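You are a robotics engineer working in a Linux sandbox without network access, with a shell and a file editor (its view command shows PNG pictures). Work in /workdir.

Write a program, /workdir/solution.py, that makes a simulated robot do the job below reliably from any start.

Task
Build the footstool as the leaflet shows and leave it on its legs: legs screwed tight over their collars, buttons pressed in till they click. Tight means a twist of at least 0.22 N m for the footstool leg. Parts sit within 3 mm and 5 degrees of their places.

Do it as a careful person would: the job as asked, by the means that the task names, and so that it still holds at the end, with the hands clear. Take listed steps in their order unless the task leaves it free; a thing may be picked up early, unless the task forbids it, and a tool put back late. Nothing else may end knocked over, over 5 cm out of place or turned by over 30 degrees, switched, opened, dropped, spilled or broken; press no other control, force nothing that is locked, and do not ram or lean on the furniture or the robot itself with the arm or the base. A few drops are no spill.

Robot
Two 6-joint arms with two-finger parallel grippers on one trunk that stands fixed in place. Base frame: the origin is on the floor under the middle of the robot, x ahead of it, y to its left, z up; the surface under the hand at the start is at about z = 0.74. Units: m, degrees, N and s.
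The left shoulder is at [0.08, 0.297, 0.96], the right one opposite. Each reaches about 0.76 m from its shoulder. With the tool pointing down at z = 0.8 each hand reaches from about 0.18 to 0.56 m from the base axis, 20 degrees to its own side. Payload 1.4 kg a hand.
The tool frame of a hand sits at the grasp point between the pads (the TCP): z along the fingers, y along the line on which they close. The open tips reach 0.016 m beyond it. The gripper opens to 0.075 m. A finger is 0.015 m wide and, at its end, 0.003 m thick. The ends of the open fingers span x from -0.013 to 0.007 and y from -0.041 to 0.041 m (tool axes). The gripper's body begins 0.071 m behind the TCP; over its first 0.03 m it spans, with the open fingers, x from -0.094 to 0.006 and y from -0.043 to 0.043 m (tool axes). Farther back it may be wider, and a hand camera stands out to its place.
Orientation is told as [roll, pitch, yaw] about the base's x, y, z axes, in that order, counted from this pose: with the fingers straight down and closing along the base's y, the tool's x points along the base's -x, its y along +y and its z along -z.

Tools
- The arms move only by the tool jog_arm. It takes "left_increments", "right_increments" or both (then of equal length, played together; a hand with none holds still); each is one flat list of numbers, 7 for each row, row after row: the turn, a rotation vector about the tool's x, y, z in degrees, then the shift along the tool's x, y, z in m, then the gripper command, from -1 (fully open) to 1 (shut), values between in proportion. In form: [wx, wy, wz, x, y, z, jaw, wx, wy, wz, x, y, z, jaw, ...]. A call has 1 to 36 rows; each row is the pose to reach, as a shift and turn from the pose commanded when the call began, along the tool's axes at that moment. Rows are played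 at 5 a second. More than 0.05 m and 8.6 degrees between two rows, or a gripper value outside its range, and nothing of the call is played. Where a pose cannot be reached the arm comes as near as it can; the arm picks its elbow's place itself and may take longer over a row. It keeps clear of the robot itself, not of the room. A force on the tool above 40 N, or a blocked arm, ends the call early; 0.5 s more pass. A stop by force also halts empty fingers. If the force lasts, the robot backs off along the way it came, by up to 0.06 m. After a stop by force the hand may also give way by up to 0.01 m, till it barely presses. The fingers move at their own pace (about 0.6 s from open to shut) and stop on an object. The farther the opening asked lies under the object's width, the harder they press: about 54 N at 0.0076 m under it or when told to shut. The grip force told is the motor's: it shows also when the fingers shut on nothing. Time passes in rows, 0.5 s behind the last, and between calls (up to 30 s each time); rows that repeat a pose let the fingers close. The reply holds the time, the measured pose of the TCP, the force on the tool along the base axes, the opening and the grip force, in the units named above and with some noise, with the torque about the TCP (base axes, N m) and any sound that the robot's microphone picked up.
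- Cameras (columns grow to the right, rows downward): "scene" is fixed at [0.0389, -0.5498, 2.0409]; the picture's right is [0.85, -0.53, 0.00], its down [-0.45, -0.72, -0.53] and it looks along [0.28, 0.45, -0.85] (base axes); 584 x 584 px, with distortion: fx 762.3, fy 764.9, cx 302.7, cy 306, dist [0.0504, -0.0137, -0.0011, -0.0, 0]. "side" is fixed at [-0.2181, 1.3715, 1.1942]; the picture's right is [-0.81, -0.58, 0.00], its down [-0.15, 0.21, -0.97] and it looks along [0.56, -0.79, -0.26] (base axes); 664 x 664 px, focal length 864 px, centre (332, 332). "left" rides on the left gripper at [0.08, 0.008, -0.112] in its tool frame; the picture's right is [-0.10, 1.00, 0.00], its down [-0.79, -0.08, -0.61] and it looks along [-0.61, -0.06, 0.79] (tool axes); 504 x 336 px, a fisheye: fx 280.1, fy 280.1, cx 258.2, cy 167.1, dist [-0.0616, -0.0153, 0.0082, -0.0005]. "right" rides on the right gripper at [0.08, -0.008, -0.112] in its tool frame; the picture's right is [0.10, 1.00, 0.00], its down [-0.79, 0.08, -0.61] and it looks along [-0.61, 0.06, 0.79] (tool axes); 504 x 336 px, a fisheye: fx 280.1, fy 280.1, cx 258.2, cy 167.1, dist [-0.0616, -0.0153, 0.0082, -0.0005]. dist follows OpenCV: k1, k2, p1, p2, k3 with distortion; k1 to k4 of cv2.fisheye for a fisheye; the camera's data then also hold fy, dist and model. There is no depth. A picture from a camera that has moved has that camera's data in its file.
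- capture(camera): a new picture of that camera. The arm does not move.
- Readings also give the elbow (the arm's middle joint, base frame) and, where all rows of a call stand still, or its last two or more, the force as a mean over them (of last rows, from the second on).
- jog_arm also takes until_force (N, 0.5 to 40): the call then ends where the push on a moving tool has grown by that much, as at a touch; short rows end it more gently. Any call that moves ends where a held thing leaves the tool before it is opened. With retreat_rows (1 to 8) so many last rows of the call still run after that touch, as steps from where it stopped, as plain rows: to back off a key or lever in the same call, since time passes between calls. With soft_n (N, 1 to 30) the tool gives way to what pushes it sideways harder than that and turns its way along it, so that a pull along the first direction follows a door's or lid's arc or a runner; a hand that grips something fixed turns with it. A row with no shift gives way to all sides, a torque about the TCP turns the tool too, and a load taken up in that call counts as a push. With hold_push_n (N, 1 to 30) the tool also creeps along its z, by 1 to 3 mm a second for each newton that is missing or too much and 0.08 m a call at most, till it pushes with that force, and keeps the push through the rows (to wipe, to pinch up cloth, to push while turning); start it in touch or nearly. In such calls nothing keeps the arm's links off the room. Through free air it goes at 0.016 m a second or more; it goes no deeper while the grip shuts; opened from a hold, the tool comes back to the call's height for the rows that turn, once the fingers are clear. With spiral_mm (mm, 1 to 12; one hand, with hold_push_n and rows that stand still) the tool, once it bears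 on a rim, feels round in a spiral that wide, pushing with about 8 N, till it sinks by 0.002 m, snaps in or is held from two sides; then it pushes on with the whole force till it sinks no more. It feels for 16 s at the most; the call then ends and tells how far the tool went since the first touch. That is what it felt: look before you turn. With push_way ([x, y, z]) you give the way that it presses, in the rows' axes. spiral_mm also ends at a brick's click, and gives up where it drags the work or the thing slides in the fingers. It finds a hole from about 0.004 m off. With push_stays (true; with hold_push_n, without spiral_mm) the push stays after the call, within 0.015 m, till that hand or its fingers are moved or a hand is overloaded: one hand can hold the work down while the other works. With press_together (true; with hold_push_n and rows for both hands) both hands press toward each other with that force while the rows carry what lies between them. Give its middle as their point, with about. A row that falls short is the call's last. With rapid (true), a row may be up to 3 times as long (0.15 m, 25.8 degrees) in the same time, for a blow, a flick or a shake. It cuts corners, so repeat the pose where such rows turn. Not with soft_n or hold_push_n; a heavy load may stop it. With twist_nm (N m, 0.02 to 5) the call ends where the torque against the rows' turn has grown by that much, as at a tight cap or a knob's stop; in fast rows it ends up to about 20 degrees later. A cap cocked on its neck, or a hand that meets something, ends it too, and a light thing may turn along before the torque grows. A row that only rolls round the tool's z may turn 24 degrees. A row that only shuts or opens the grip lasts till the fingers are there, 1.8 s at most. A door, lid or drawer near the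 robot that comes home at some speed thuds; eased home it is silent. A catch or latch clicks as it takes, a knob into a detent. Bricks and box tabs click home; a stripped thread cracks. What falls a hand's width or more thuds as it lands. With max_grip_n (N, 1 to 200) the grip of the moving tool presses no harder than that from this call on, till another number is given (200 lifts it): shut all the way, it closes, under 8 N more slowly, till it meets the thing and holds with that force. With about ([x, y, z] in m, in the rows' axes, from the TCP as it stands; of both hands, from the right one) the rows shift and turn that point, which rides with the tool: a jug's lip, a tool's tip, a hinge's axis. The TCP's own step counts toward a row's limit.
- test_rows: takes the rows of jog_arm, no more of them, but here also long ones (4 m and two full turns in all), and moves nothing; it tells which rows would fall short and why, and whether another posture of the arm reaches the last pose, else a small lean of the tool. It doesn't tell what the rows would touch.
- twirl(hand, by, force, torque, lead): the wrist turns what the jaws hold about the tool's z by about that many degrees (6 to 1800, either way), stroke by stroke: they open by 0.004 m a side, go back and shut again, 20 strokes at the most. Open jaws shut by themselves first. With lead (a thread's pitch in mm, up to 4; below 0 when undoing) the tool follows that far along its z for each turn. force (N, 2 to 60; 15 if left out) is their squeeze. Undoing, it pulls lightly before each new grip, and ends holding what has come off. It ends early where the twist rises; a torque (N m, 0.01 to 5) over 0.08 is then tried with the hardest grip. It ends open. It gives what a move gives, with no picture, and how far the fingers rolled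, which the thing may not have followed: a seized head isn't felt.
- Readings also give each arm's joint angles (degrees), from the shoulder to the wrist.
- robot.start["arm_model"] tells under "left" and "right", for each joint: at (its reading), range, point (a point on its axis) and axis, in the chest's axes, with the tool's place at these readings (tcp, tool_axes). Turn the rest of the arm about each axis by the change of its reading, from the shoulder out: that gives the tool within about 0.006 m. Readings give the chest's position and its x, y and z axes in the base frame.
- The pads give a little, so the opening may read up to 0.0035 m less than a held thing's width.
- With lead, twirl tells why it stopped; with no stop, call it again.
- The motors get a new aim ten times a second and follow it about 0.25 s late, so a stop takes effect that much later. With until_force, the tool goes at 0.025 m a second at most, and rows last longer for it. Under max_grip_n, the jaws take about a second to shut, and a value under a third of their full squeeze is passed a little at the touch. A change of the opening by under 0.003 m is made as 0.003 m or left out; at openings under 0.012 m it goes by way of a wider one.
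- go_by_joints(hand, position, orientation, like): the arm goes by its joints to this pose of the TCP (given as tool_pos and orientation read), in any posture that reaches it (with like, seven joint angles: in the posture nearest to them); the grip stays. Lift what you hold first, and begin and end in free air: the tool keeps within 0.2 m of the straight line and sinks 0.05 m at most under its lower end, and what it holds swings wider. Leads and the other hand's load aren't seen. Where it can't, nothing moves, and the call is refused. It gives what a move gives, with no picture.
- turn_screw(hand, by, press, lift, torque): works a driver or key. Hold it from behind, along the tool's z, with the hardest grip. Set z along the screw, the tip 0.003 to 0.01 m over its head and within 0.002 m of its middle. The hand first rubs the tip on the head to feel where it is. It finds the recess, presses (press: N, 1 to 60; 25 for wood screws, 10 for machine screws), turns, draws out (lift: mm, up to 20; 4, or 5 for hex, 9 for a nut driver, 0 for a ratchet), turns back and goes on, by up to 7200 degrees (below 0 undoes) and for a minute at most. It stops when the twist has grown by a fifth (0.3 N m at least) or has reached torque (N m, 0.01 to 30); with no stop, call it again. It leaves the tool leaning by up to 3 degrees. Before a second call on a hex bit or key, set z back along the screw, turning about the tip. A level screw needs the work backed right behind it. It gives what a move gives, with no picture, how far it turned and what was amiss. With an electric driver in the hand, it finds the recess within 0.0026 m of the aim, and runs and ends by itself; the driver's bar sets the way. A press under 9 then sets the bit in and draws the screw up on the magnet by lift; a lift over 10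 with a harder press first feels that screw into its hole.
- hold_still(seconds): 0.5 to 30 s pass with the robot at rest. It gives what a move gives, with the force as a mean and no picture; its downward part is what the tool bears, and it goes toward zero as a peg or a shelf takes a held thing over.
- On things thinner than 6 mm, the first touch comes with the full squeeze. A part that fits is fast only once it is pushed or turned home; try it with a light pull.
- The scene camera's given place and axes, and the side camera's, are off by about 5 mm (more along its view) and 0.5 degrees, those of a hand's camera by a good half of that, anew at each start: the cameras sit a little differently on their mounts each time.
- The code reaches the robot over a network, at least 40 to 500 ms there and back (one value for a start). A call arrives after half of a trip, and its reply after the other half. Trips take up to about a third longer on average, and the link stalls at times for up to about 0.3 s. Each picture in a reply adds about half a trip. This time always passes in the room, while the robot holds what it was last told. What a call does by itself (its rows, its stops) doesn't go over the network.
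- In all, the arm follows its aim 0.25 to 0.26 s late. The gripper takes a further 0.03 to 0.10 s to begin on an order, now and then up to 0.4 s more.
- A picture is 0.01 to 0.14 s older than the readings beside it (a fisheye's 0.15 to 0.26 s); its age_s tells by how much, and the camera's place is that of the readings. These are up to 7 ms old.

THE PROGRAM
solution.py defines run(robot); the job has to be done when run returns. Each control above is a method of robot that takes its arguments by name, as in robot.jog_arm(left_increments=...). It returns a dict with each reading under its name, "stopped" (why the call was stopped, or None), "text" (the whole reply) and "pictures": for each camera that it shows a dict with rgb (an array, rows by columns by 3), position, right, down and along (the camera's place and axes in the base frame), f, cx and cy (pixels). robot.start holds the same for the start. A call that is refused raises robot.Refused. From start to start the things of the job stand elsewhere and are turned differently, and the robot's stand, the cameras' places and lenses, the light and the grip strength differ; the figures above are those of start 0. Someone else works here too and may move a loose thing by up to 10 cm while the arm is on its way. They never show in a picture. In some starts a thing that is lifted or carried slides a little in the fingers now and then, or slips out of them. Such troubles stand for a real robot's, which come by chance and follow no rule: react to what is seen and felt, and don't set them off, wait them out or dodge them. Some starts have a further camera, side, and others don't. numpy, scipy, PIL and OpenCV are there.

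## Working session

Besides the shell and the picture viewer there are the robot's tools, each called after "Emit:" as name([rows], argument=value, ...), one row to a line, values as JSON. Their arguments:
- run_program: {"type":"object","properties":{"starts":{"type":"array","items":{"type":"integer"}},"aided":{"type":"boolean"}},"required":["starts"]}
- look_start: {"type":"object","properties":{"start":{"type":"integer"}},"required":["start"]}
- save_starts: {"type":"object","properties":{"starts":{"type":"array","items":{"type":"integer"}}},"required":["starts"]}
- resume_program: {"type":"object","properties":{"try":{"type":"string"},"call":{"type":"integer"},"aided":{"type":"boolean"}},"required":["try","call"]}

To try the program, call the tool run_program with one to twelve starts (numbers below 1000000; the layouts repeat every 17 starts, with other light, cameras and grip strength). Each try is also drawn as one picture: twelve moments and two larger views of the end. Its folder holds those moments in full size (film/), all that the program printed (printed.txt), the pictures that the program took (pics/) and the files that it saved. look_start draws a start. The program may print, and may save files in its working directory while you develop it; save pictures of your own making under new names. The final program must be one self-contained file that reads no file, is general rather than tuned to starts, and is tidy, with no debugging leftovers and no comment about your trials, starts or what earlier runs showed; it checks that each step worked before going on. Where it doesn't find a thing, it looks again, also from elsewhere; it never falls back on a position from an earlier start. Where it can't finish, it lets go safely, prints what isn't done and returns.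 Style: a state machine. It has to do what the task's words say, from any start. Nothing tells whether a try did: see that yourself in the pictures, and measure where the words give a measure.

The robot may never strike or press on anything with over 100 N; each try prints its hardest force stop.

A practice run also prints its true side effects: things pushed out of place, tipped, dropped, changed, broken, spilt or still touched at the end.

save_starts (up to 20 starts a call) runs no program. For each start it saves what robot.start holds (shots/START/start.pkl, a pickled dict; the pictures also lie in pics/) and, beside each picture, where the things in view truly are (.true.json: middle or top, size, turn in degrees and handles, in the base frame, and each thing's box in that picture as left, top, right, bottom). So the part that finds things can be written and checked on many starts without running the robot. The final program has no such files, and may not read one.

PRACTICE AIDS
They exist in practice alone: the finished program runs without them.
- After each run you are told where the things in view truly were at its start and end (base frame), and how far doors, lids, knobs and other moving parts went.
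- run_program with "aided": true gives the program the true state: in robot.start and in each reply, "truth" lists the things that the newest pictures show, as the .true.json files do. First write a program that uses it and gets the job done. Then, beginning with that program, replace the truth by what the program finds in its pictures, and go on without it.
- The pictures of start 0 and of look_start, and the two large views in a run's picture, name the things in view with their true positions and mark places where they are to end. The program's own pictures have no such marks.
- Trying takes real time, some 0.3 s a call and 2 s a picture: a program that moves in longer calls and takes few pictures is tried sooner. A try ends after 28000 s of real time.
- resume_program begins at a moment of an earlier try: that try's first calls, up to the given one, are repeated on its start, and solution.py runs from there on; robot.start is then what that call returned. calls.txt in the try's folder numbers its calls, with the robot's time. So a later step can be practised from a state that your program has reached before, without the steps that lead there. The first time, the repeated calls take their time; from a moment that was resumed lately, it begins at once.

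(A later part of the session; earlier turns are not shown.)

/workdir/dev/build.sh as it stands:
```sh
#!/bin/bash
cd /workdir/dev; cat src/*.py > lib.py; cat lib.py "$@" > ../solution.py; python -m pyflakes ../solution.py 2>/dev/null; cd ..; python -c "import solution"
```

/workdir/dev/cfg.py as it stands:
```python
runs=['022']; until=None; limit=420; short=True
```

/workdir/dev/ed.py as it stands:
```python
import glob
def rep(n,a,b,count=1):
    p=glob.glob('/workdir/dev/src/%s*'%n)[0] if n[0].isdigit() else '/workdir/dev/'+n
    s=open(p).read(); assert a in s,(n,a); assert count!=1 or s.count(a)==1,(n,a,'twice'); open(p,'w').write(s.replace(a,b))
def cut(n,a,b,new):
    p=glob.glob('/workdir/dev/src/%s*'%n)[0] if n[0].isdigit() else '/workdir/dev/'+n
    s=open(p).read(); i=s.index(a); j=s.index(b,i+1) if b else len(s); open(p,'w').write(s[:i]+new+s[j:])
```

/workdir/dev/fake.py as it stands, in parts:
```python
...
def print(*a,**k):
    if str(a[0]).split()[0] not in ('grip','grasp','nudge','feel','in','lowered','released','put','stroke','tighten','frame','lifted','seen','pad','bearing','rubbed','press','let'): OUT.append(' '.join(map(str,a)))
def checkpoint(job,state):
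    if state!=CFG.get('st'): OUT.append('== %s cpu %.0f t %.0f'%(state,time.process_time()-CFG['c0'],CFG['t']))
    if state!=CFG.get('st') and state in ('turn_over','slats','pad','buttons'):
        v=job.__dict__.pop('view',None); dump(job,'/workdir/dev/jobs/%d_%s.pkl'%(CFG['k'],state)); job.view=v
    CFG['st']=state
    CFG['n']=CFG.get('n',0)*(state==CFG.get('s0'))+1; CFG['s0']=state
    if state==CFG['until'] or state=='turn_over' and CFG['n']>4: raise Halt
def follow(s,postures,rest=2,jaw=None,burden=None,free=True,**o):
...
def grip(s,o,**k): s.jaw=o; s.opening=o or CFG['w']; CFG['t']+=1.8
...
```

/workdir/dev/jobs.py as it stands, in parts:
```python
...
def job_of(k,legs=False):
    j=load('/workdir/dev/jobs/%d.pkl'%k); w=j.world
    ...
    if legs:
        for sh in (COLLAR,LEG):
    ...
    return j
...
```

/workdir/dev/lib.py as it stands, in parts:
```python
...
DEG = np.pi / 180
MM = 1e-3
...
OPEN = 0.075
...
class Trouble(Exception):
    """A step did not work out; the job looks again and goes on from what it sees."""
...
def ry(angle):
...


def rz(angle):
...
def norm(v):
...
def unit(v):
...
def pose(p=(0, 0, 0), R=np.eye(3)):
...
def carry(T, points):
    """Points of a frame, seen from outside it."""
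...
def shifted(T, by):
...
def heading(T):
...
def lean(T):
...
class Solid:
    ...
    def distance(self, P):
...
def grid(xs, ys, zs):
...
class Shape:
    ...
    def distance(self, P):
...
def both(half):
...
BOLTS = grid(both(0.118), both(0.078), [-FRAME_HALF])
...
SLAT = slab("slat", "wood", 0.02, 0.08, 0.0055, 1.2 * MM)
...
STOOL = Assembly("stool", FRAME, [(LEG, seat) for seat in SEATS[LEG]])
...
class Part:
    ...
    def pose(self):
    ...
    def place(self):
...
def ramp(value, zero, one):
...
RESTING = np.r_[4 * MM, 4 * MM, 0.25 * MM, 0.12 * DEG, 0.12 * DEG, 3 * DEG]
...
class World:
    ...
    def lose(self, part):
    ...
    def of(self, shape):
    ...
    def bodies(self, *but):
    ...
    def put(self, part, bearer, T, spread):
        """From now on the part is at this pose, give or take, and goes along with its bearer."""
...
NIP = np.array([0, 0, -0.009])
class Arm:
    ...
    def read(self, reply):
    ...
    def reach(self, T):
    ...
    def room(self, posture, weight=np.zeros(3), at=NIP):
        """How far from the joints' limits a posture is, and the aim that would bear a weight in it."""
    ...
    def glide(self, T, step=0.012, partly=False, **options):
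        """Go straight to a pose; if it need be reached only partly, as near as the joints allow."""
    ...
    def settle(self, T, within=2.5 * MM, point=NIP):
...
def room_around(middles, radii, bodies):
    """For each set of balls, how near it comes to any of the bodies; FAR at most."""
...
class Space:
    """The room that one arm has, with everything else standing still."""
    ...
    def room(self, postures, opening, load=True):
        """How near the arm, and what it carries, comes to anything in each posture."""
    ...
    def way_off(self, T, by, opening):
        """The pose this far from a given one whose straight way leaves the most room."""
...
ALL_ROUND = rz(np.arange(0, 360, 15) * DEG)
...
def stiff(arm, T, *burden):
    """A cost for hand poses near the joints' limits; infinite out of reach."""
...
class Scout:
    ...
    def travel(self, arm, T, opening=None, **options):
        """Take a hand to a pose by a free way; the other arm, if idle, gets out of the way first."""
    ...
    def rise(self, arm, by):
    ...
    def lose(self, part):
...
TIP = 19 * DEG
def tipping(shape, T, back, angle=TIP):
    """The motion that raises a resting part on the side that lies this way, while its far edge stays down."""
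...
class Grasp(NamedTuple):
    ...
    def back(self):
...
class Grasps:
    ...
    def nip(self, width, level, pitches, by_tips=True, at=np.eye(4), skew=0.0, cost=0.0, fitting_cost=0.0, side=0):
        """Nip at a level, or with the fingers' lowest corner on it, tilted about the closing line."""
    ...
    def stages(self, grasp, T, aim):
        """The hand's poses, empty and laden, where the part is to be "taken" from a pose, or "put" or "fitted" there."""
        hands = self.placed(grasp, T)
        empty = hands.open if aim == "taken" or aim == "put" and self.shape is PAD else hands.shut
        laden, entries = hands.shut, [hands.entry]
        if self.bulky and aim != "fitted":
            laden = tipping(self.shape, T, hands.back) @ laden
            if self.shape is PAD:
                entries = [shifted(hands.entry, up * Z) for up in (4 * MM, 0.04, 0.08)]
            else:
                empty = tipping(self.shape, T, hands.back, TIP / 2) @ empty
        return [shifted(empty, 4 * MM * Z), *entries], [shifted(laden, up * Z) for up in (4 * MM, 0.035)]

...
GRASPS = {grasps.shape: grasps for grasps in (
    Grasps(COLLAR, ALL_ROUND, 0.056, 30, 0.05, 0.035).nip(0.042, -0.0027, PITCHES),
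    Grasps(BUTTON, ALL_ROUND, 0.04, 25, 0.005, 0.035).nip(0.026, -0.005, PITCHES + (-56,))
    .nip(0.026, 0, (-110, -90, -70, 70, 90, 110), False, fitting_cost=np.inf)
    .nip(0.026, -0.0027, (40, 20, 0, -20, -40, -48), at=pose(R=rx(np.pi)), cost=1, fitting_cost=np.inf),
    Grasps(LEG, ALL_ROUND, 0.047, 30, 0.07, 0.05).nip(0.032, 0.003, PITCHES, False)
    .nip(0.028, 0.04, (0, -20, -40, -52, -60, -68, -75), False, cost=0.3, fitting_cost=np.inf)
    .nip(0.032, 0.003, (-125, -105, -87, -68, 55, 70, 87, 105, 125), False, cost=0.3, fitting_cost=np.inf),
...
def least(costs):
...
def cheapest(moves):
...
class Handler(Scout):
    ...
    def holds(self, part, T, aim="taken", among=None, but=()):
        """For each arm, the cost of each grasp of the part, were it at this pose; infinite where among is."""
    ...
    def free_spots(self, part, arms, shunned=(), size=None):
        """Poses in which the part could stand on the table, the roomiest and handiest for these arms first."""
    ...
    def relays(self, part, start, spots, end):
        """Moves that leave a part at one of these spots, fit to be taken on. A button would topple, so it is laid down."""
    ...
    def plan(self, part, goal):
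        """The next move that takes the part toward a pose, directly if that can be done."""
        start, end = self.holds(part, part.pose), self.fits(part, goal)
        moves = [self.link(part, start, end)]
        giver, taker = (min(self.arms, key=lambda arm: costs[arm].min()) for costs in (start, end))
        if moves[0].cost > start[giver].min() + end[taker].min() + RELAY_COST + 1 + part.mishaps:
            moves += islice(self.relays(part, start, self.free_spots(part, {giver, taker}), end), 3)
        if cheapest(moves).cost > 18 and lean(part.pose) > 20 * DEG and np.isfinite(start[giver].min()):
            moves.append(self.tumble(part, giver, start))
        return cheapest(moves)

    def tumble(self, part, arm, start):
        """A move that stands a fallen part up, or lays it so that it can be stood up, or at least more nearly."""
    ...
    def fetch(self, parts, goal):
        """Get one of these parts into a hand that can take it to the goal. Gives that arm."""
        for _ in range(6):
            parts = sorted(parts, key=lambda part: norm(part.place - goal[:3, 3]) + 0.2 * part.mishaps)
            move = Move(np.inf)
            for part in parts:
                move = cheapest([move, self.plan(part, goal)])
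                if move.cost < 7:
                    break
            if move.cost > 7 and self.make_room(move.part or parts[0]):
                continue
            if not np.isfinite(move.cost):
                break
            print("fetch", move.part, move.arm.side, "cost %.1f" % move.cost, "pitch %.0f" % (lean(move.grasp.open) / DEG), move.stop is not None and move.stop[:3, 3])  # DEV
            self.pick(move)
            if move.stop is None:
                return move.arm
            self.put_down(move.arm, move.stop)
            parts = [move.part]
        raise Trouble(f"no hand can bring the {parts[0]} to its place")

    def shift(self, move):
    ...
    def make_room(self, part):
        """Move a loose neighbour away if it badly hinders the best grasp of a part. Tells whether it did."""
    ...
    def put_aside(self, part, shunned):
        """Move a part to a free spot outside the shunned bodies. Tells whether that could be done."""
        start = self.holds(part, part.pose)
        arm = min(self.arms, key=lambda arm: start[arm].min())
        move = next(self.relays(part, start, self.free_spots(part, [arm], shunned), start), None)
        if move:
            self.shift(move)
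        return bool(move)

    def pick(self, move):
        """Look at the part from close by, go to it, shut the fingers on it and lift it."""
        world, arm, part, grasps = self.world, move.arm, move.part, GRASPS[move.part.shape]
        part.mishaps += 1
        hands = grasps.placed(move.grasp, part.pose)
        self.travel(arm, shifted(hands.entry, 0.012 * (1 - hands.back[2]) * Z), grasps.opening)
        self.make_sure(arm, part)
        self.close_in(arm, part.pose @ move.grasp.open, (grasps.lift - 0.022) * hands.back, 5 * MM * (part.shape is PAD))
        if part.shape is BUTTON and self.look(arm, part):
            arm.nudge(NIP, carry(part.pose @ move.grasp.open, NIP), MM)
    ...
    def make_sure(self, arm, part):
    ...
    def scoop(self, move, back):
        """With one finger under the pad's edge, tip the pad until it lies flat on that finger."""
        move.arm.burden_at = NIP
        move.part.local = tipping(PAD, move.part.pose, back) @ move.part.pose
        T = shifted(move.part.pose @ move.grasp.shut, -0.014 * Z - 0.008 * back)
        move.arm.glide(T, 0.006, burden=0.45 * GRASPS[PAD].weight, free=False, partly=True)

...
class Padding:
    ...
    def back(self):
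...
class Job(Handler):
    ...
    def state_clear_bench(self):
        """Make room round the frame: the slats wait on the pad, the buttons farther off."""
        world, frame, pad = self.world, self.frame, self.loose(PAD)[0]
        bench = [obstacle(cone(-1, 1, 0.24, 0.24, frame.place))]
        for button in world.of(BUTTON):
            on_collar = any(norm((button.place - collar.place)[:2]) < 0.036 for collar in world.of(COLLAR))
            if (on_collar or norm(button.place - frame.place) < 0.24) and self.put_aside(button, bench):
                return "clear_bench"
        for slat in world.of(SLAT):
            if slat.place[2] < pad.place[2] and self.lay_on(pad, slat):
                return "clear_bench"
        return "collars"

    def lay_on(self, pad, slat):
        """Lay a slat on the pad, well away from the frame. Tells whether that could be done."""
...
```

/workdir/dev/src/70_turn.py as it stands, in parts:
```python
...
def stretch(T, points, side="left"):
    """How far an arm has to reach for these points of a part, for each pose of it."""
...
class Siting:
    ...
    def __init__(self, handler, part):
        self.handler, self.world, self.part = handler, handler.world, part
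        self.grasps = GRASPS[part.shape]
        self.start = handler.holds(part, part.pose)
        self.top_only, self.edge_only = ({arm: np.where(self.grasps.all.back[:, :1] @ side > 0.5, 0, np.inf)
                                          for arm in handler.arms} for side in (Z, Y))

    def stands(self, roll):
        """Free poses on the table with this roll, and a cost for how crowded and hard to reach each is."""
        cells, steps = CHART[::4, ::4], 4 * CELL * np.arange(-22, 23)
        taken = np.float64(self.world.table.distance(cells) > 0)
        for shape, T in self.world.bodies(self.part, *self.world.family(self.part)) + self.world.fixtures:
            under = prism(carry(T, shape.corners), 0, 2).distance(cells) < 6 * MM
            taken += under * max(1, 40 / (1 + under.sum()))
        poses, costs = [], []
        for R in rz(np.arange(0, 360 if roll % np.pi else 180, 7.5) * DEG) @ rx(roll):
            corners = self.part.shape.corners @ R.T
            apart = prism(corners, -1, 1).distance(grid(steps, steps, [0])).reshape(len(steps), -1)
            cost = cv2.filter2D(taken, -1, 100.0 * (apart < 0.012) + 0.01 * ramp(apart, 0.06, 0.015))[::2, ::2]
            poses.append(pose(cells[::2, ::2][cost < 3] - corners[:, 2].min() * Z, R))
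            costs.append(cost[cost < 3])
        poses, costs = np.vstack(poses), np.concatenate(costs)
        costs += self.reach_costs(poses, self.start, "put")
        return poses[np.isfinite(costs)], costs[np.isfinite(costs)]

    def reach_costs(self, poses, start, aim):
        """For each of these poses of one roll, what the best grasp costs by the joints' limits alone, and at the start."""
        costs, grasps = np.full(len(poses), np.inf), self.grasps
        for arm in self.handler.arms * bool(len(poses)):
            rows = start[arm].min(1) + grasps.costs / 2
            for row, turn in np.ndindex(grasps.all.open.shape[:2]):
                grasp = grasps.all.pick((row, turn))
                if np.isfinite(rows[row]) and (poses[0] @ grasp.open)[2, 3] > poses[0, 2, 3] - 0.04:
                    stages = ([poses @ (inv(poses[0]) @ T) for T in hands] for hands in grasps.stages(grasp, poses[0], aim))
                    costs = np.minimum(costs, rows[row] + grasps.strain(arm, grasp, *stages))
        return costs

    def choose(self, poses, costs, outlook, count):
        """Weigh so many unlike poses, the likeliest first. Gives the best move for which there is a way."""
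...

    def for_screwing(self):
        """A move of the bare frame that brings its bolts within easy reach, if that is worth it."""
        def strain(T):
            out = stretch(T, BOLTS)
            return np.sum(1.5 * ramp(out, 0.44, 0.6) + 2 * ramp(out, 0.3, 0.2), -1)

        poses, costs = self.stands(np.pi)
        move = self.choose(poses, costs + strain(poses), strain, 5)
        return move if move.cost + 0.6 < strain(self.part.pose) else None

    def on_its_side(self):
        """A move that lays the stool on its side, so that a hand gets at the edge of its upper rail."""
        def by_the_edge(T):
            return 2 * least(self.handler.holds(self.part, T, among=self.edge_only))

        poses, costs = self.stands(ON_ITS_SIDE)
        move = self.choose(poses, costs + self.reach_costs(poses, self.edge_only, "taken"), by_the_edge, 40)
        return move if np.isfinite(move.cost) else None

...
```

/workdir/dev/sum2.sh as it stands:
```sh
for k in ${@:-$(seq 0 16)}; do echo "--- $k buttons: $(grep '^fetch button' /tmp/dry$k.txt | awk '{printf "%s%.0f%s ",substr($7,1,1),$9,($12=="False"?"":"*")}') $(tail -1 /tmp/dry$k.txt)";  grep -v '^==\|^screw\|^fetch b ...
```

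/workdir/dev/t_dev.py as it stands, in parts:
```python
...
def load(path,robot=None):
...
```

```bash
cd /workdir/dev; python - <<'E'
from ed import *
rep('60','.nip(0.028, 0.04, (0, -20, -40, -52, -60, -68, -75), False','.nip(0.0275, 0.045, (0, -20, -40, -52, -60, -68, -75, -82), False')
rep('60','''            else:
                empty = tipping(self.shape, T, hands.back, TIP / 2) @ empty''','''            elif aim == "put":
                empty = tipping(self.shape, T, hands.back, TIP / 2) @ empty''')
rep('60','''            moves.append(self.tumble(part, giver, start))
''','''            moves.append(self.tumble(part, giver, start))
        if cheapest(moves).cost == np.inf > least(end):
            moves += islice(self.relays(part, start, self.free_spots(part, [giver]), start), 1)
''')
rep('60','''            if move.cost > 7 and self.make_room(move.part or parts[0]):
                continue
''','''            if move.cost > 7 and self.make_room(move.part or parts[0]) or move.cost == np.inf and self.drag(parts[0]):
                continue
''')
rep('60','''    def pick(self, move):
''','''    def drag(self, part):
        """Bear on a part that no hand can grasp and draw it to where one can. Tells whether that was called for."""
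        if least(self.holds(part, part.pose)) < np.inf:
            return False
        R = np.vstack([ALL_ROUND @ ry(pitch) @ rz(roll)
                       for pitch, roll, _ in grid([40, 25, 0, -25, -50, -62, -70], [-90, 0, 90], [0]) * DEG])
        top, options = np.r_[part.place[:2], carry(part.pose, part.shape.corners)[:, 2].max()], []
        for way in 0.06 * ALL_ROUND[::2] @ X:
            path = carry(part.pose, part.shape.skin) + np.linspace(0.4, 1, 4)[:, None, None] * way + 3 * MM * Z
            stop, hands = shifted(part.pose, way), pose(top - 0.1 * way + 0.016 * R[:, :, 2], R)
            if room_around(path, np.zeros(1), self.world.bodies(part)).min() > MM and self.world.table.distance(stop[:3, 3]) < -0.03:
                onward = min(least(self.holds(part, stop)), 20 + 50 * norm(stop[:3, 3] - 0.4 * X))
                for arm in self.arms:
                    space, costs = Space(self.world, arm, [part], alone=True), onward + lean(hands)
                    for T in (hands, shifted(hands, way), shifted(hands, 0.015 * Z)):
                        costs = costs + np.where(space.room(arm.reach(T), 0.0) > 4 * MM, stiff(arm, T), np.inf)
                    options.append((costs.min(), arm, shifted(hands[costs.argmin()], -part.place), way))
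        cost, arm, hand, way = min(options, key=lambda option: option[0], default=[np.inf] * 4)
        if cost == np.inf:
            return False
        print("drag", part, arm.side, "cost %.1f pitch %.0f" % (cost, lean(hand) / DEG), way)  # DEV
        self.travel(arm, Space(self.world, arm).way_off(shifted(hand, part.place + 0.01 * Z), 0.03, OPEN / 2), OPEN / 2)
        self.make_sure(arm, part)
        arm.glide(shifted(hand, part.place + 8 * MM * Z), 0.006, jaw=0.0)
        arm.settle(shifted(hand, part.place + 8 * MM * Z), 1.5 * MM)
        arm.burden_at, part.mishaps = NIP, part.mishaps + 1
        for T in (shifted(hand, part.place - MM * Z), shifted(hand, part.place - MM * Z + way)):
            arm.glide(T, 0.004, burden=3 * Z, free=False, partly=True)
        arm.glide(shifted(arm.pose, 0.015 * Z), burden=np.zeros(3), partly=True)
        self.lose(part)
        raise Trouble(f"the {part} was out of the hands' reach and has been drawn off")

    def pick(self, move):
''')
rep('90','''            if slat.place[2] < pad.place[2] and self.lay_on(pad, slat):''','''            if slat.place[2] < pad.place[2] and (self.lay_on(pad, slat) or self.drag(slat)):''')
rep('60','''        arm.glide(shifted(arm.pose, 0.015 * Z), burden=np.zeros(3), partly=True)
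        self.lose(part)
        raise Trouble(f"the {part} was out of the hands' reach and has been drawn off")
''','''        arm.glide(shifted(arm.pose, 0.015 * Z), burden=np.zeros(3), partly=True)
        self.world.put(part, None, shifted(part.pose, way), 2 * RESTING)
        self.rise(arm, 0.03)
        arm.grip(OPEN / 2)
        self.make_sure(arm, part)
        return True
''')
rep('60',"arm.burden_at, part.mishaps = NIP, part.mishaps + 1","arm.burden_at = NIP")
rep('70','''        self.top_only, self.edge_only = ({arm: np.where(self.grasps.all.back[:, :1] @ side > 0.5, 0, np.inf)
                                          for arm in handler.arms} for side in (Z, Y))
''','''        self.top_only, self.edge_only, self.bottom_only = (
            dict.fromkeys(handler.arms, np.where(GRASPS[STOOL].all.back[:, :1] @ side > 0.5, 0, np.inf))
            for side in (Z, Y, -Z))
''')
rep('70','''        costs += self.reach_costs(poses, self.start, "put")''','''        costs += self.reach_costs(poses, self.grasps, self.start, "put")''')
rep('70','def reach_costs(self, poses, start, aim):','def reach_costs(self, poses, grasps, start, aim):')
rep('70','costs, grasps = np.full(len(poses), np.inf), self.grasps\n','costs = np.full(len(poses), np.inf)\n')
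rep('70','self.reach_costs(poses, self.edge_only, "taken")','self.reach_costs(poses, self.grasps, self.edge_only, "taken")')
cut('70','    def for_screwing(self):','    def on_its_side(self):','''    def for_screwing(self):
        """A move of the bare frame to where its bolts and, later, a rail are within easy reach, if that is worth it."""
        def strain(poses):
            out = stretch(poses, BOLTS)
            later = np.max([self.reach_costs(poses @ pose(R=rz(by)), GRASPS[STOOL], self.bottom_only, "taken")
                            for by in both(8 * DEG)], 0)
            return np.sum(1.5 * ramp(out, 0.44, 0.6) + 2 * ramp(out, 0.3, 0.2), -1) + np.minimum(later, 8)

        poses, costs = self.stands(np.pi)
        move = self.choose(poses, costs + strain(poses), lambda T: strain(T[None])[0], 5)
        gain = move.cost < np.inf and strain(self.part.pose[None]) - strain(move.stop[None])
        return move if gain > 1.4 else None

''')
E
grep -n "def cut" -A8 ed.py | head -12; sed -n '/def for_screwing/,/def on_its_legs/p' src/70_turn.py | tail -14; bash build.sh t_dev.py
(time timeout 570 python fake.py) 2>&1 | grep real; bash sum2.sh | cut -c1-330; grep -h '^drag' /tmp/dry*.txt;  grep -c 'shift frame' /tmp/dry*.txt | tr '\n' ' '
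```

```text
5:def cut(n,a,b,new):
6-    p=glob.glob('/workdir/dev/src/%s*'%n)[0] if n[0].isdigit() else '/workdir/dev/'+n
7-    s=open(p).read(); i=s.index(a); j=s.index(b,i+1) if b else len(s); open(p,'w').write(s[:i]+new+s[j:])
        move = self.choose(poses, costs + strain(poses), lambda T: strain(T[None])[0], 5)
        gain = move.cost < np.inf and strain(self.part.pose[None]) - strain(move.stop[None])
        return move if gain > 1.4 else None

    def on_its_side(self):
        """A move that lays the stool on its side, so that a hand gets at the edge of its upper rail."""
        def by_the_edge(T):
            return 2 * least(self.handler.holds(self.part, T, among=self.edge_only))

        poses, costs = self.stands(ON_ITS_SIDE)
        move = self.choose(poses, costs + self.reach_costs(poses, self.grasps, self.edge_only, "taken"), by_the_edge, 40)
        return move if np.isfinite(move.cost) else None

    def on_its_legs(self):
real	9m30.008s
--- 0 buttons: l3 l2 l3* l1 l1 l1 l1 r3* l2 l1  == end cpu 27 t 1379
 left 3.4 pitch 170 [0.49 0.38 0.84] 135; left 11.5 pitch 90 [0.51 0.33 0.89] 150;rest 8.517861259632049 [0.91 1.48 0.98 5.15];slat left 1.3 pitch 28;slat left 1.1 pitch 28;pad left 5.1 pitch 71;
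--- 1 buttons: l2 l1 l1 l0 l1 r2 r4* l1 r2* l0  == end cpu 21 t 1396
 left 3.8 pitch 170 [0.44 0.16 0.84] 38; left 5.2 pitch 90 [0.44 0.23 0.89] 30;rest 3.263938746056865 [0.11 0.41 0.5  2.24];slat left 0.6 pitch 28;slat left 0.3 pitch 20;pad left 2.2 pitch 72;
--- 2 buttons: l2 r4* l1 r4* l1 l1 l1 r3* l0 r2* l1 l2  == end cpu 29 t 1517
 left 3.2 pitch 170 [0.51 0.33 0.84] 128; left 13.2 pitch 90 [0.54 0.33 0.89] 128; left 8.3 pitch 35 [0.49 0.35 0.89] 52;rest 6.13712866835594 [0.47 0.97 3.48 1.22];slat left 1.1 pitch 28;slat left 5.9 pitch 52;pad left 1.2 pitch 71;
--- 3 buttons: r4* l2 r3* l1 r3 l2 r3* l1 r3* l1 r1 r2  == end cpu 26 t 1410
 left 3.0 pitch 170 [ 0.37 -0.1   0.84] 7; left 7.2 pitch 90 [0.44 0.14 0.89] 7;rest 4.3798011001878185 [0.34 0.48 0.49 3.08];slat left 0.6 pitch 28;slat left 0.3 pitch 20;pad left 3.1 pitch 74;
--- 4 buttons: l1 r3* l1 l0 l1 r2* l1 r1 r3* l1 r1  == end cpu 30 t 1460
 left 2.9 pitch 170 [0.42 0.11 0.84] 98; left 15.9 pitch 90 [0.46 0.07 0.89] 112; left 6.9 pitch 28 [0.42 0.14 0.89] 15;rest 4.93218403952084 [0.13 0.33 0.41 4.06];slat left 0.4 pitch 20;slat left 0.3 pitch 20;pad left 4.1 pitch 72;
--- 5 buttons: r4 r4* l1 r3* r1 l1 r3* l1 r1 r3* l1 r2  == end cpu 31 t 1477
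 left 3.0 pitch 170 [0.39 0.09 0.84] 90; left 15.9 pitch 90 [0.46 0.07 0.89] 128;rest 11.710046617491628 [3.22 1.53 1.49 5.47];slat left 3.5 pitch 30;slat left 0.6 pitch 28;pad left 5.5 pitch 71;
--- 6 buttons: r1 r2 r1 r1 r1 r6* r4 r0 r0  == end cpu 36 t 1362
 left 2.9 pitch 170 [ 0.37 -0.13  0.84] 7; right 14.7 pitch 90 [0.49 0.07 0.89] 98; left 14.6 pitch 20 [0.37 0.02 0.89] 60;rest 11.355087622868366 [ 0.21  0.35  0.34 10.46];slat left 0.3 pitch 20;slat left 0.4 pitch 20;pad left 10.5 pitch 74;
--- 7 buttons: l3 l2 l1 l2 l0 r3* l1 r2* l0 r2* l0  == end cpu 24 t 1540
 left 3.9 pitch 170 [0.46 0.19 0.84] 45; left 5.5 pitch 90 [0.46 0.26 0.89] 23;rest 3.460914518066745 [0.29 0.66 0.8  1.72];slat left 1.0 pitch 28;slat left 0.4 pitch 28;pad left 1.7 pitch 74;
--- 8 buttons: l3 l1 r4* l2 l1 r2 r2* l1 r3* l1 r2  == end cpu 39 t 1601
shift leg right 3.4 pitch 44 [ 0.55 -0.1   0.8 ] -0; left 3.2 pitch 170 [0.51 0.16 0.84] 105; left 18.1 pitch 90 [0.54 0.07 0.89] 120; left 16.3 pitch 44 [0.51 0.11 0.89] 38;rest 11.946317570479625 [1.66 0.58 0.54 9.17];slat left 0.6 pitch 28;slat left 0.5 pitch 28;pad right 9.2 pitch 76;
--- 9 buttons: l1 l3 r3* l1 l2 l1 r2* l0 l2 r3* l0  == end cpu 30 t 1312
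 left 2.9 pitch 170 [0.46 0.21 0.84] 45; left 12.8 pitch 90 [0.44 0.28 0.89] 7;rest 9.278454162128078 [0.14 1.13 0.81 7.21];slat left 1.1 pitch 10;slat left 0.8 pitch 0;pad left 7.2 pitch 74;
--- 10 buttons: l4 r4* l1 r2 l1 r3 l1 r2* l0 r2* l0  == end cpu 32 t 1486
 left 3.0 pitch 170 [0.46 0.16 0.84] 38; right 16.5 pitch 44 [0.49 0.14 0.89] 105;rest 11.720462545312092 [2.49 0.58 1.89 6.75];slat left 0.7 pitch 28;slat left 1.8 pitch 28;pad left 6.8 pitch 67;
--- 11 buttons:  == end cpu 24 t 870
 left 3.1 pitch 170 [0.42 0.16 0.84] 38;let down 10 [ 6.18 -8.05 -0.25  4.63  3.55 -0.  ] [ 0.3  0.3 -0.3]; left 14.3 pitch 90 [0.44 0.16 0.89] 15;let down 11 [  3.03 -11.37   6.48   4.24   1.13  -0.  ] [ 0.3  0.3 -0.3];rest 22.63750347894951 [0.28 9.84 9.84 2.68];slats: no hand can bring the slat to its place;
--- 12 buttons: r5* l2 l2 r4* l1 r4* l1 r2 r3* l1 r1 r3* l1  == end cpu 26 t 1477
 left 3.0 pitch 170 [0.46 0.16 0.84] 38; left 7.4 pitch 90 [0.46 0.14 0.89] 0;rest 4.94391493261202 [0.65 0.79 0.9  2.6 ];slat left 1.2 pitch 28;slat left 0.5 pitch 28;pad left 2.6 pitch 74;drag button right 2.5 pitch 62 [-0.06  0.    0.  ];
--- 13 buttons: l1 r3 l2 r0 r6* l3 r3* l1 r2 r1  == end cpu 35 t 1395
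drag slat left 2.1 pitch 25 [0.03 0.05 0.  ];drag slat right 0.9 pitch 25 [0.06 0.   0.  ]; left 2.8 pitch 170 [ 0.37 -0.05  0.84] 7; right 13.7 pitch 90 [0.42 0.11 0.89] 45;rest 9.624144699567177 [0.26 0.32 0.38 8.67];slat left 0.4 pitch 20;slat left 0.3 pitch 20;pad left 8.7 pitch 71;
--- 14 buttons: l2 r3 l4 r2* l1 r2* l0 r2* l0 r2* l0 r2* l0  == end cpu 33 t 1569
 left 3.0 pitch 170 [ 0.44 -0.01  0.84] 23; right 11.4 pitch 90 [0.46 0.19 0.89] 128;rest 8.699566543886608 [0.39 0.77 2.59 4.95];slat left 0.9 pitch 28;slat left 2.7 pitch 35;pad left 5.0 pitch 71;
--- 15 buttons: l3 l2 r5* l2 l1 r5* l1 r2* l1 r2* l1 r3  == end cpu 26 t 1464
 left 3.1 pitch 170 [0.44 0.14 0.84] 98; left 9.0 pitch 90 [0.51 0.19 0.89] 52;rest 4.7139181563489005 [0.89 0.57 0.64 2.62];slat left 0.7 pitch 28;slat left 0.5 pitch 28;pad left 2.6 pitch 71;
--- 16 buttons: l5 l1 l4 l1 l2 r2* l0 r2* l0 r3* l0  == end cpu 23 t 1382
 left 3.0 pitch 170 [0.46 0.26 0.84] 52; left 7.2 pitch 90 [0.46 0.28 0.89] 38;rest 4.975333839222477 [0.19 0.46 0.56 3.77];slat left 0.6 pitch 28;slat left 0.4 pitch 20;pad left 3.8 pitch 72;
drag button at [0.73, -0.028, 0.758] right cost 2.5 pitch 62 [-0.06  0.    0.  ]
drag slat at [0.2, 0.261, 0.746] left cost 2.1 pitch 25 [0.03 0.05 0.  ]
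drag slat at [0.18, -0.004, 0.746] right cost 0.9 pitch 25 [0.06 0.   0.  ]
/tmp/dry0.txt:0 /tmp/dry1.txt:0 /tmp/dry10.txt:1 /tmp/dry11.txt:1 /tmp/dry12.txt:1 /tmp/dry13.txt:1 /tmp/dry14.txt:1 /tmp/dry15.txt:1 /tmp/dry16.txt:1 /tmp/dry2.txt:1 /tmp/dry3.txt:0 /tmp/dry4.txt:1 /tmp/dry5.txt:1 /tmp/dry6.txt:1 /tmp/dry7.txt:0 /tmp/dry8.txt:1 /tmp/dry9.txt:0 
```

```bash
cd /workdir/dev; pkill -f fake.py; sed -i "s/state=='turn_over' and CFG\['n'\]>4/CFG['n']>(5 if state=='turn_over' else 22)/" fake.py; cat > tmp.py <<'E'
exec(open('/workdir/dev/jobs.py').read())
j=job_of(11); p=max(j.world.of(SLAT),key=lambda p:p.place[1]); print(p,heading(p.pose)/DEG,j.frame)
for way in 0.06 * ALL_ROUND[::2] @ X:
    stop=shifted(p.pose,way); path = carry(p.pose, p.shape.skin) + np.linspace(0.4, 1, 4)[:, None, None] * way + 3 * MM * Z
    print(way,least(j.holds(p,stop)),room_around(path, np.zeros(1), j.world.bodies(p)).min(),j.world.table.distance(stop[:3, 3]))
g=grid([55,40, 25,10, 0, -25], [-90,-45, 0,45, 90], [0])
R = np.vstack([ALL_ROUND @ ry(pitch) @ rz(roll) for pitch, roll, _ in g* DEG])
for a in j.arms:
  for dx in (-.006,0.0,.01,.054):
    h=pose(p.place+[dx,0,.0055]+.016*R[:,:,2],R); r=Space(j.world,a,[p],alone=True).room(a.reach(h),0.); i=r.argmax(); print(a.side,dx,r.max(),g[i//24],i%24*15,(r>.004).sum(),a.reach(h[i])/DEG)
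E
python tmp.py
```

```text
slat at [0.176, 0.321, 0.746] 3.4355872723657237 frame at [0.35, 0.227, 0.753]
[0.06 0.   0.  ] 2.8123918407928974 -0.006987580425585269 -0.09873034372878442
[0.05 0.03 0.  ] 2.140255409286305 0.0028557352301910865 -0.09015432924965061
[0.03 0.05 0.  ] inf 0.02208758837725816 -0.06780189283247717
[0.   0.06 0.  ] inf 0.02514767931206041 -0.03766235176411378
[-0.03  0.05  0.  ] inf 0.04325135388507245 -0.007811571734073042
[-0.05  0.03  0.  ] inf 0.06 0.013751954855156526
[-0.06  0.    0.  ] inf 0.06 0.021250298468023843
[-0.05 -0.03  0.  ] inf 0.04104510287240534 0.01267428398889002
[-0.03 -0.05  0.  ] inf 0.01682264806109779 -0.009678152428283376
[-0.   -0.06  0.  ] inf 0.005931028498372709 -0.039817693496646794
[ 0.03 -0.05  0.  ] inf 0.011763204326732196 -0.06966847352668754
[ 0.05 -0.03  0.  ] inf -0.002863050980092832 -0.09123200011591709
right -0.006 -0.0029441384399890753 [40. 45.  0.] 300 0 [ 69.18  78.8  -46.89 -59.69  30.82 -92.32]
right 0.0 -0.0029478119514590867 [40. 45.  0.] 300 0 [ 68.6   79.89 -49.17 -58.19  31.09 -91.72]
right 0.01 0.0019918462732879255 [25. 45.  0.] 285 0 [  71.92   81.02  -59.95  -42.11   14.34 -104.81]
right 0.054 -0.0033803660068669724 [40. 45.  0.] 285 0 [  65.51   74.26  -36.47  -70.46   25.   -103.32]
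left -0.006 0.009476649160698715 [ 40. -90.   0.] 0 18 [ -5.72  36.54  40.93 -36.7   -3.54 -85.52]
left 0.0 0.009476649160698937 [ 40. -90.   0.] 0 29 [ -5.58  37.21  39.37 -35.81  -3.45 -85.63]
left 0.01 0.010075358402475122 [ 25. -90.   0.] 0 35 [ -6.37  23.47  50.84 -48.54  -2.54 -84.18]
left 0.054 0.01094371698817568 [  0. -90.   0.] 180 119 [ 19.24   8.68  62.75 -70.68   0.53  70.74]
```

```bash
cd /workdir/dev; python - <<'E'
from ed import *
cut('60','        for way in 0.06 * ALL_ROUND[::2] @ X:','        cost, arm, hand, way = min(','''        for way in 0.06 * ALL_ROUND[::2] @ X:
            path = carry(part.pose, part.shape.skin) + np.linspace(0.4, 1, 4)[:, None, None] * way + 3 * MM * Z
            gain = way @ unit((0.45 * X - part.place) * [1, 1, 0])
            onward = min(least(self.holds(part, shifted(part.pose, way))), 30 - 100 * gain if gain > 0.015 else np.inf)
            hands = pose(top - 0.1 * way + 0.016 * R[:, :, 2], R)
            for arm in self.arms * bool(room_around(path, np.zeros(1), self.world.bodies(part)).min() > MM):
                space, costs = Space(self.world, arm, [part], alone=True), onward + lean(hands)
                for T in (hands, shifted(hands, way), shifted(hands, 0.015 * Z)):
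                    costs = costs + np.where(space.room(arm.reach(T), 0.0) > 4 * MM, stiff(arm, T), np.inf)
                options.append((costs.min(), arm, shifted(hands[costs.argmin()], -part.place), way))
''')
E
bash build.sh t_dev.py; timeout 200 python fake.py 11 13; grep -v '^screw\|fetch collar\|fetch leg' /tmp/dry11.txt | cut -c1-130 | uniq | head -40
```

```text
== clear_bench cpu 0 t 0
shift button at [0.503, 0.176, 0.758] left cost 3.8 pitch 0 [0.53 0.61 0.75] -135
shift button at [0.447, -0.121, 0.766] right cost 1.9 pitch 0 [ 0.5  -0.3   0.75] -135
drag slat at [0.176, 0.321, 0.746] left cost 3.4 pitch 40 [0.05 0.03 0.  ]
shift slat at [0.228, 0.351, 0.746] left cost 4.2 pitch 10 [0.23 0.58 0.8 ] 159
drag slat at [0.182, 0.094, 0.746] left cost 28.5 pitch 25 [-0.   -0.06  0.  ]
== collars cpu 4 t 135
== draw_near cpu 7 t 291
shift frame at [0.35, 0.227, 0.753] left cost 1.5 pitch 180 [0.42 0.23 0.75] 82
== legs cpu 7 t 319
== turn_over cpu 10 t 831
shift stool at [0.416, 0.234, 0.753] left cost 3.1 pitch 170 [0.42 0.16 0.84] 38
shift stool at [0.416, 0.162, 0.841] left cost 14.3 pitch 90 [0.44 0.16 0.89] 15
rest 13.342348083949421 [0.28 0.55 9.84 2.68]
== slats cpu 28 t 934
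fetch slat at [0.234, 0.579, 0.8] left cost 0.8 pitch 20 False
slats: no hand can bring the slat at [0.182, 0.034, 0.746] to its place
== end cpu 35 t 964
```

```bash
cd /workdir/dev; python - <<'E'
from ed import *
rep('90','''            self.shift(move)
        return "legs"
''','''            self.shift(move)
        return "clear_bench" if move else "legs"
''')
E
bash build.sh t_dev.py; timeout 500 python fake.py; bash sum2.sh | grep '^---'; grep -E '^[a-z_]+: |Error' /tmp/dry*.txt | uniq -c | head; for k in $(seq 0 16); do echo -n "$k:b$(grep -c 'shift button' /tmp/dry$k.txt)f$(grep -c 'shift frame' /tmp/dry$k.txt)s$(grep -c 'shift stool' /tmp/dry$k.txt) "; done
```

```text
--- 0 buttons: l3 l2 l3* l1 l1 l1 l1 r3* l2 l1  == end cpu 27 t 1379
--- 1 buttons: l2 l1 l1 l0 l1 r2 r4* l1 r2* l0  == end cpu 21 t 1396
--- 2 buttons: l2 r4* l1 r4* l1 l1 l1 r3* l0 r2* l1 l2  == end cpu 26 t 1517
--- 3 buttons: r4* l2 r3* l1 r3 l2 r3* l1 r3* l1 r1 r2  == end cpu 22 t 1410
--- 4 buttons: l1 r3* l1 l0 l1 r2* l1 r1 r3* l1 r1  == end cpu 30 t 1460
--- 5 buttons: r4 r4* l1 r3* r1 l1 r3* l1 r1 r3* l1 r2  == end cpu 31 t 1477
--- 6 buttons: r1 r2 r1 r1 r1 r6* r4 r0 r0  == end cpu 34 t 1362
--- 7 buttons: l3 l2 l1 l2 l0 r3* l1 r2* l0 r2* l0  == end cpu 22 t 1540
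--- 8 buttons: r4* l2 l1 r4* l2 l1 r2 r2* l1 r3* l1 r2  == end cpu 39 t 1658
--- 9 buttons: l1 l3 r3* l1 l2 l1 r2* l0 l2 r3* l0  == end cpu 28 t 1312
--- 10 buttons: l4 r4* l1 r2 l1 r3 l1 r2* l0 r2* l0  == end cpu 28 t 1486
--- 11 buttons:  == end cpu 33 t 964
--- 12 buttons: r5* l2 l2 r4* l1 r4* l1 r2 r3* l1 r1 r3* l1  == end cpu 22 t 1477
--- 13 buttons: l1 r3 l2 r0 r6* l3 r3* l1 r2 r1  == end cpu 29 t 1395
--- 14 buttons: l2 r3 l4 r2* l1 r2* l0 r2* l0 r2* l0 r2* l0  == end cpu 27 t 1569
--- 15 buttons: l2 l1 r5* l2 r5 r2* l1 r1 r2* l1 r2  == end cpu 21 t 1451
--- 16 buttons: l5 l1 l4 l1 l2 r2* l0 r2* l0 r3* l0  == end cpu 18 t 1382
      9 /tmp/dry11.txt:slats: no hand can bring the slat at [0.182, 0.034, 0.746] to its place
0:b3f0s2 1:b1f0s2 2:b2f1s3 3:b2f0s2 4:b1f1s3 5:b2f1s2 6:b2f1s3 7:b4f0s2 8:b5f1s3 9:b1f0s2 10:b1f1s2 11:b2f1s2 12:b1f1s2 13:b1f1s2 14:b2f1s2 15:b2f1s2 16:b1f1s2 
```

```bash
cd /workdir/dev; cat > tmp.py <<'E'
exec(open('/workdir/dev/jobs.py').read())
j=load('/workdir/dev/jobs/11_turn_over.pkl'); p=min(j.world.of(SLAT),key=lambda p:p.place[1]); print(p,heading(p.pose)/DEG,j.frame,[q for q in j.world.parts if norm(q.place-p.place)<.25])
for way in 0.06 * ALL_ROUND[::2] @ X:
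    stop=shifted(p.pose,way); path = carry(p.pose, p.shape.skin) + np.linspace(0.4, 1, 4)[:, None, None] * way + 3 * MM * Z
    if way[0]>-.01: print(way,least(j.holds(p,stop)),room_around(path, np.zeros(1), j.world.bodies(p)).min())
E
python tmp.py
```

```text
slat at [0.182, 0.034, 0.746] 6.25175820632298 stool at [0.416, 0.234, 0.753] [button rack at [0.27, -0.106, 0.749], slat at [0.182, 0.034, 0.746], button at [0.371, -0.063, 0.758], button at [0.175, -0.071, 0.758], button at [0.173, -0.144, 0.758]]
[0.06 0.   0.  ] 0.062068460438016254 -0.006446185419426192
[0.05 0.03 0.  ] 0.18126319304583996 -0.004049865995388299
[0.03 0.05 0.  ] 1.6938724938006902 -0.003876914314684065
[0.   0.06 0.  ] inf 0.008641954480869414
[-0.   -0.06  0.  ] inf -0.0020090718913264773
[ 0.03 -0.05  0.  ] 2.2970404961699225 -0.003985970297660125
[ 0.05 -0.03  0.  ] 1.5253790521932935 -0.0039883533669271545
```

```bash
cd /workdir/dev; python - <<'E'
from ed import *
cut('60','        for way in 0.06 * ALL_ROUND[::2] @ X:','        cost, arm, hand, way = min(','''        for way in np.vstack([length * ALL_ROUND[::2] @ X for length in (0.045, 0.07, 0.12)]):
            path = carry(part.pose, part.shape.skin) + np.linspace(0.3, 1, 6)[:, None, None] * way + 3 * MM * Z
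            if room_around(path, np.zeros(1), self.world.bodies(part)).min() < MM:
                continue
            onward = least(self.holds(part, shifted(part.pose, way))) + 15 * norm(way)
            hands = pose(top - 6 * MM * unit(way) + 0.016 * R[:, :, 2], R)
            for arm in self.arms * bool(onward < np.inf and self.world.table.distance(part.place + way) < -0.03):
                space, costs = Space(self.world, arm, [part], alone=True), onward + lean(hands)
                for T in (hands, shifted(hands, way / 2), shifted(hands, way), shifted(hands, 0.015 * Z)):
                    costs = costs + np.where(space.room(arm.reach(T), 0.0) > 4 * MM, stiff(arm, T), np.inf)
                options.append((costs.min(), arm, shifted(hands[costs.argmin()], -part.place), way))
''')
E
bash build.sh t_dev.py; timeout 300 python fake.py 11 12 13; grep -E '^[a-z_]+: |Error|^drag' /tmp/dry1[123].txt | uniq -c | head; bash sum2.sh 11 12 13 | grep '^---'; echo "runs=['026']; until=None; limit=4200; short=True" > cfg.py
```

```text
      1 /tmp/dry11.txt:drag slat at [0.176, 0.321, 0.746] left cost 4.4 pitch 25 [0.04 0.02 0.  ]
      1 /tmp/dry11.txt:drag slat at [0.182, 0.094, 0.746] left cost 1.6 pitch 25 [0.06 0.03 0.  ]
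      1 /tmp/dry12.txt:drag button at [0.73, -0.028, 0.758] right cost 3.5 pitch 62 [-0.04 -0.02  0.  ]
      1 /tmp/dry13.txt:drag slat at [0.2, 0.261, 0.746] left cost 2.0 pitch 25 [0.04 0.06 0.  ]
      1 /tmp/dry13.txt:drag slat at [0.18, -0.004, 0.746] right cost 2.8 pitch 25 [ 0.04 -0.02  0.  ]
--- 11 buttons: l1 l3* l1 l1 l3 l2 r6 r3* l2 r3* l2  == end cpu 26 t 1444
--- 12 buttons: r5* l2 l2 r4* l1 r4* l1 r2 r3* l1 r1 r4* l1  == end cpu 24 t 1477
--- 13 buttons: l1 r3 l2 r0 r6* l3 r3* l1 r2 r1  == end cpu 33 t 1395
```

```bash
cd /workdir/dev; echo "runs=['026']; until=None; limit=5000; short=False" > cfg.py
```

```text
(no output)
```

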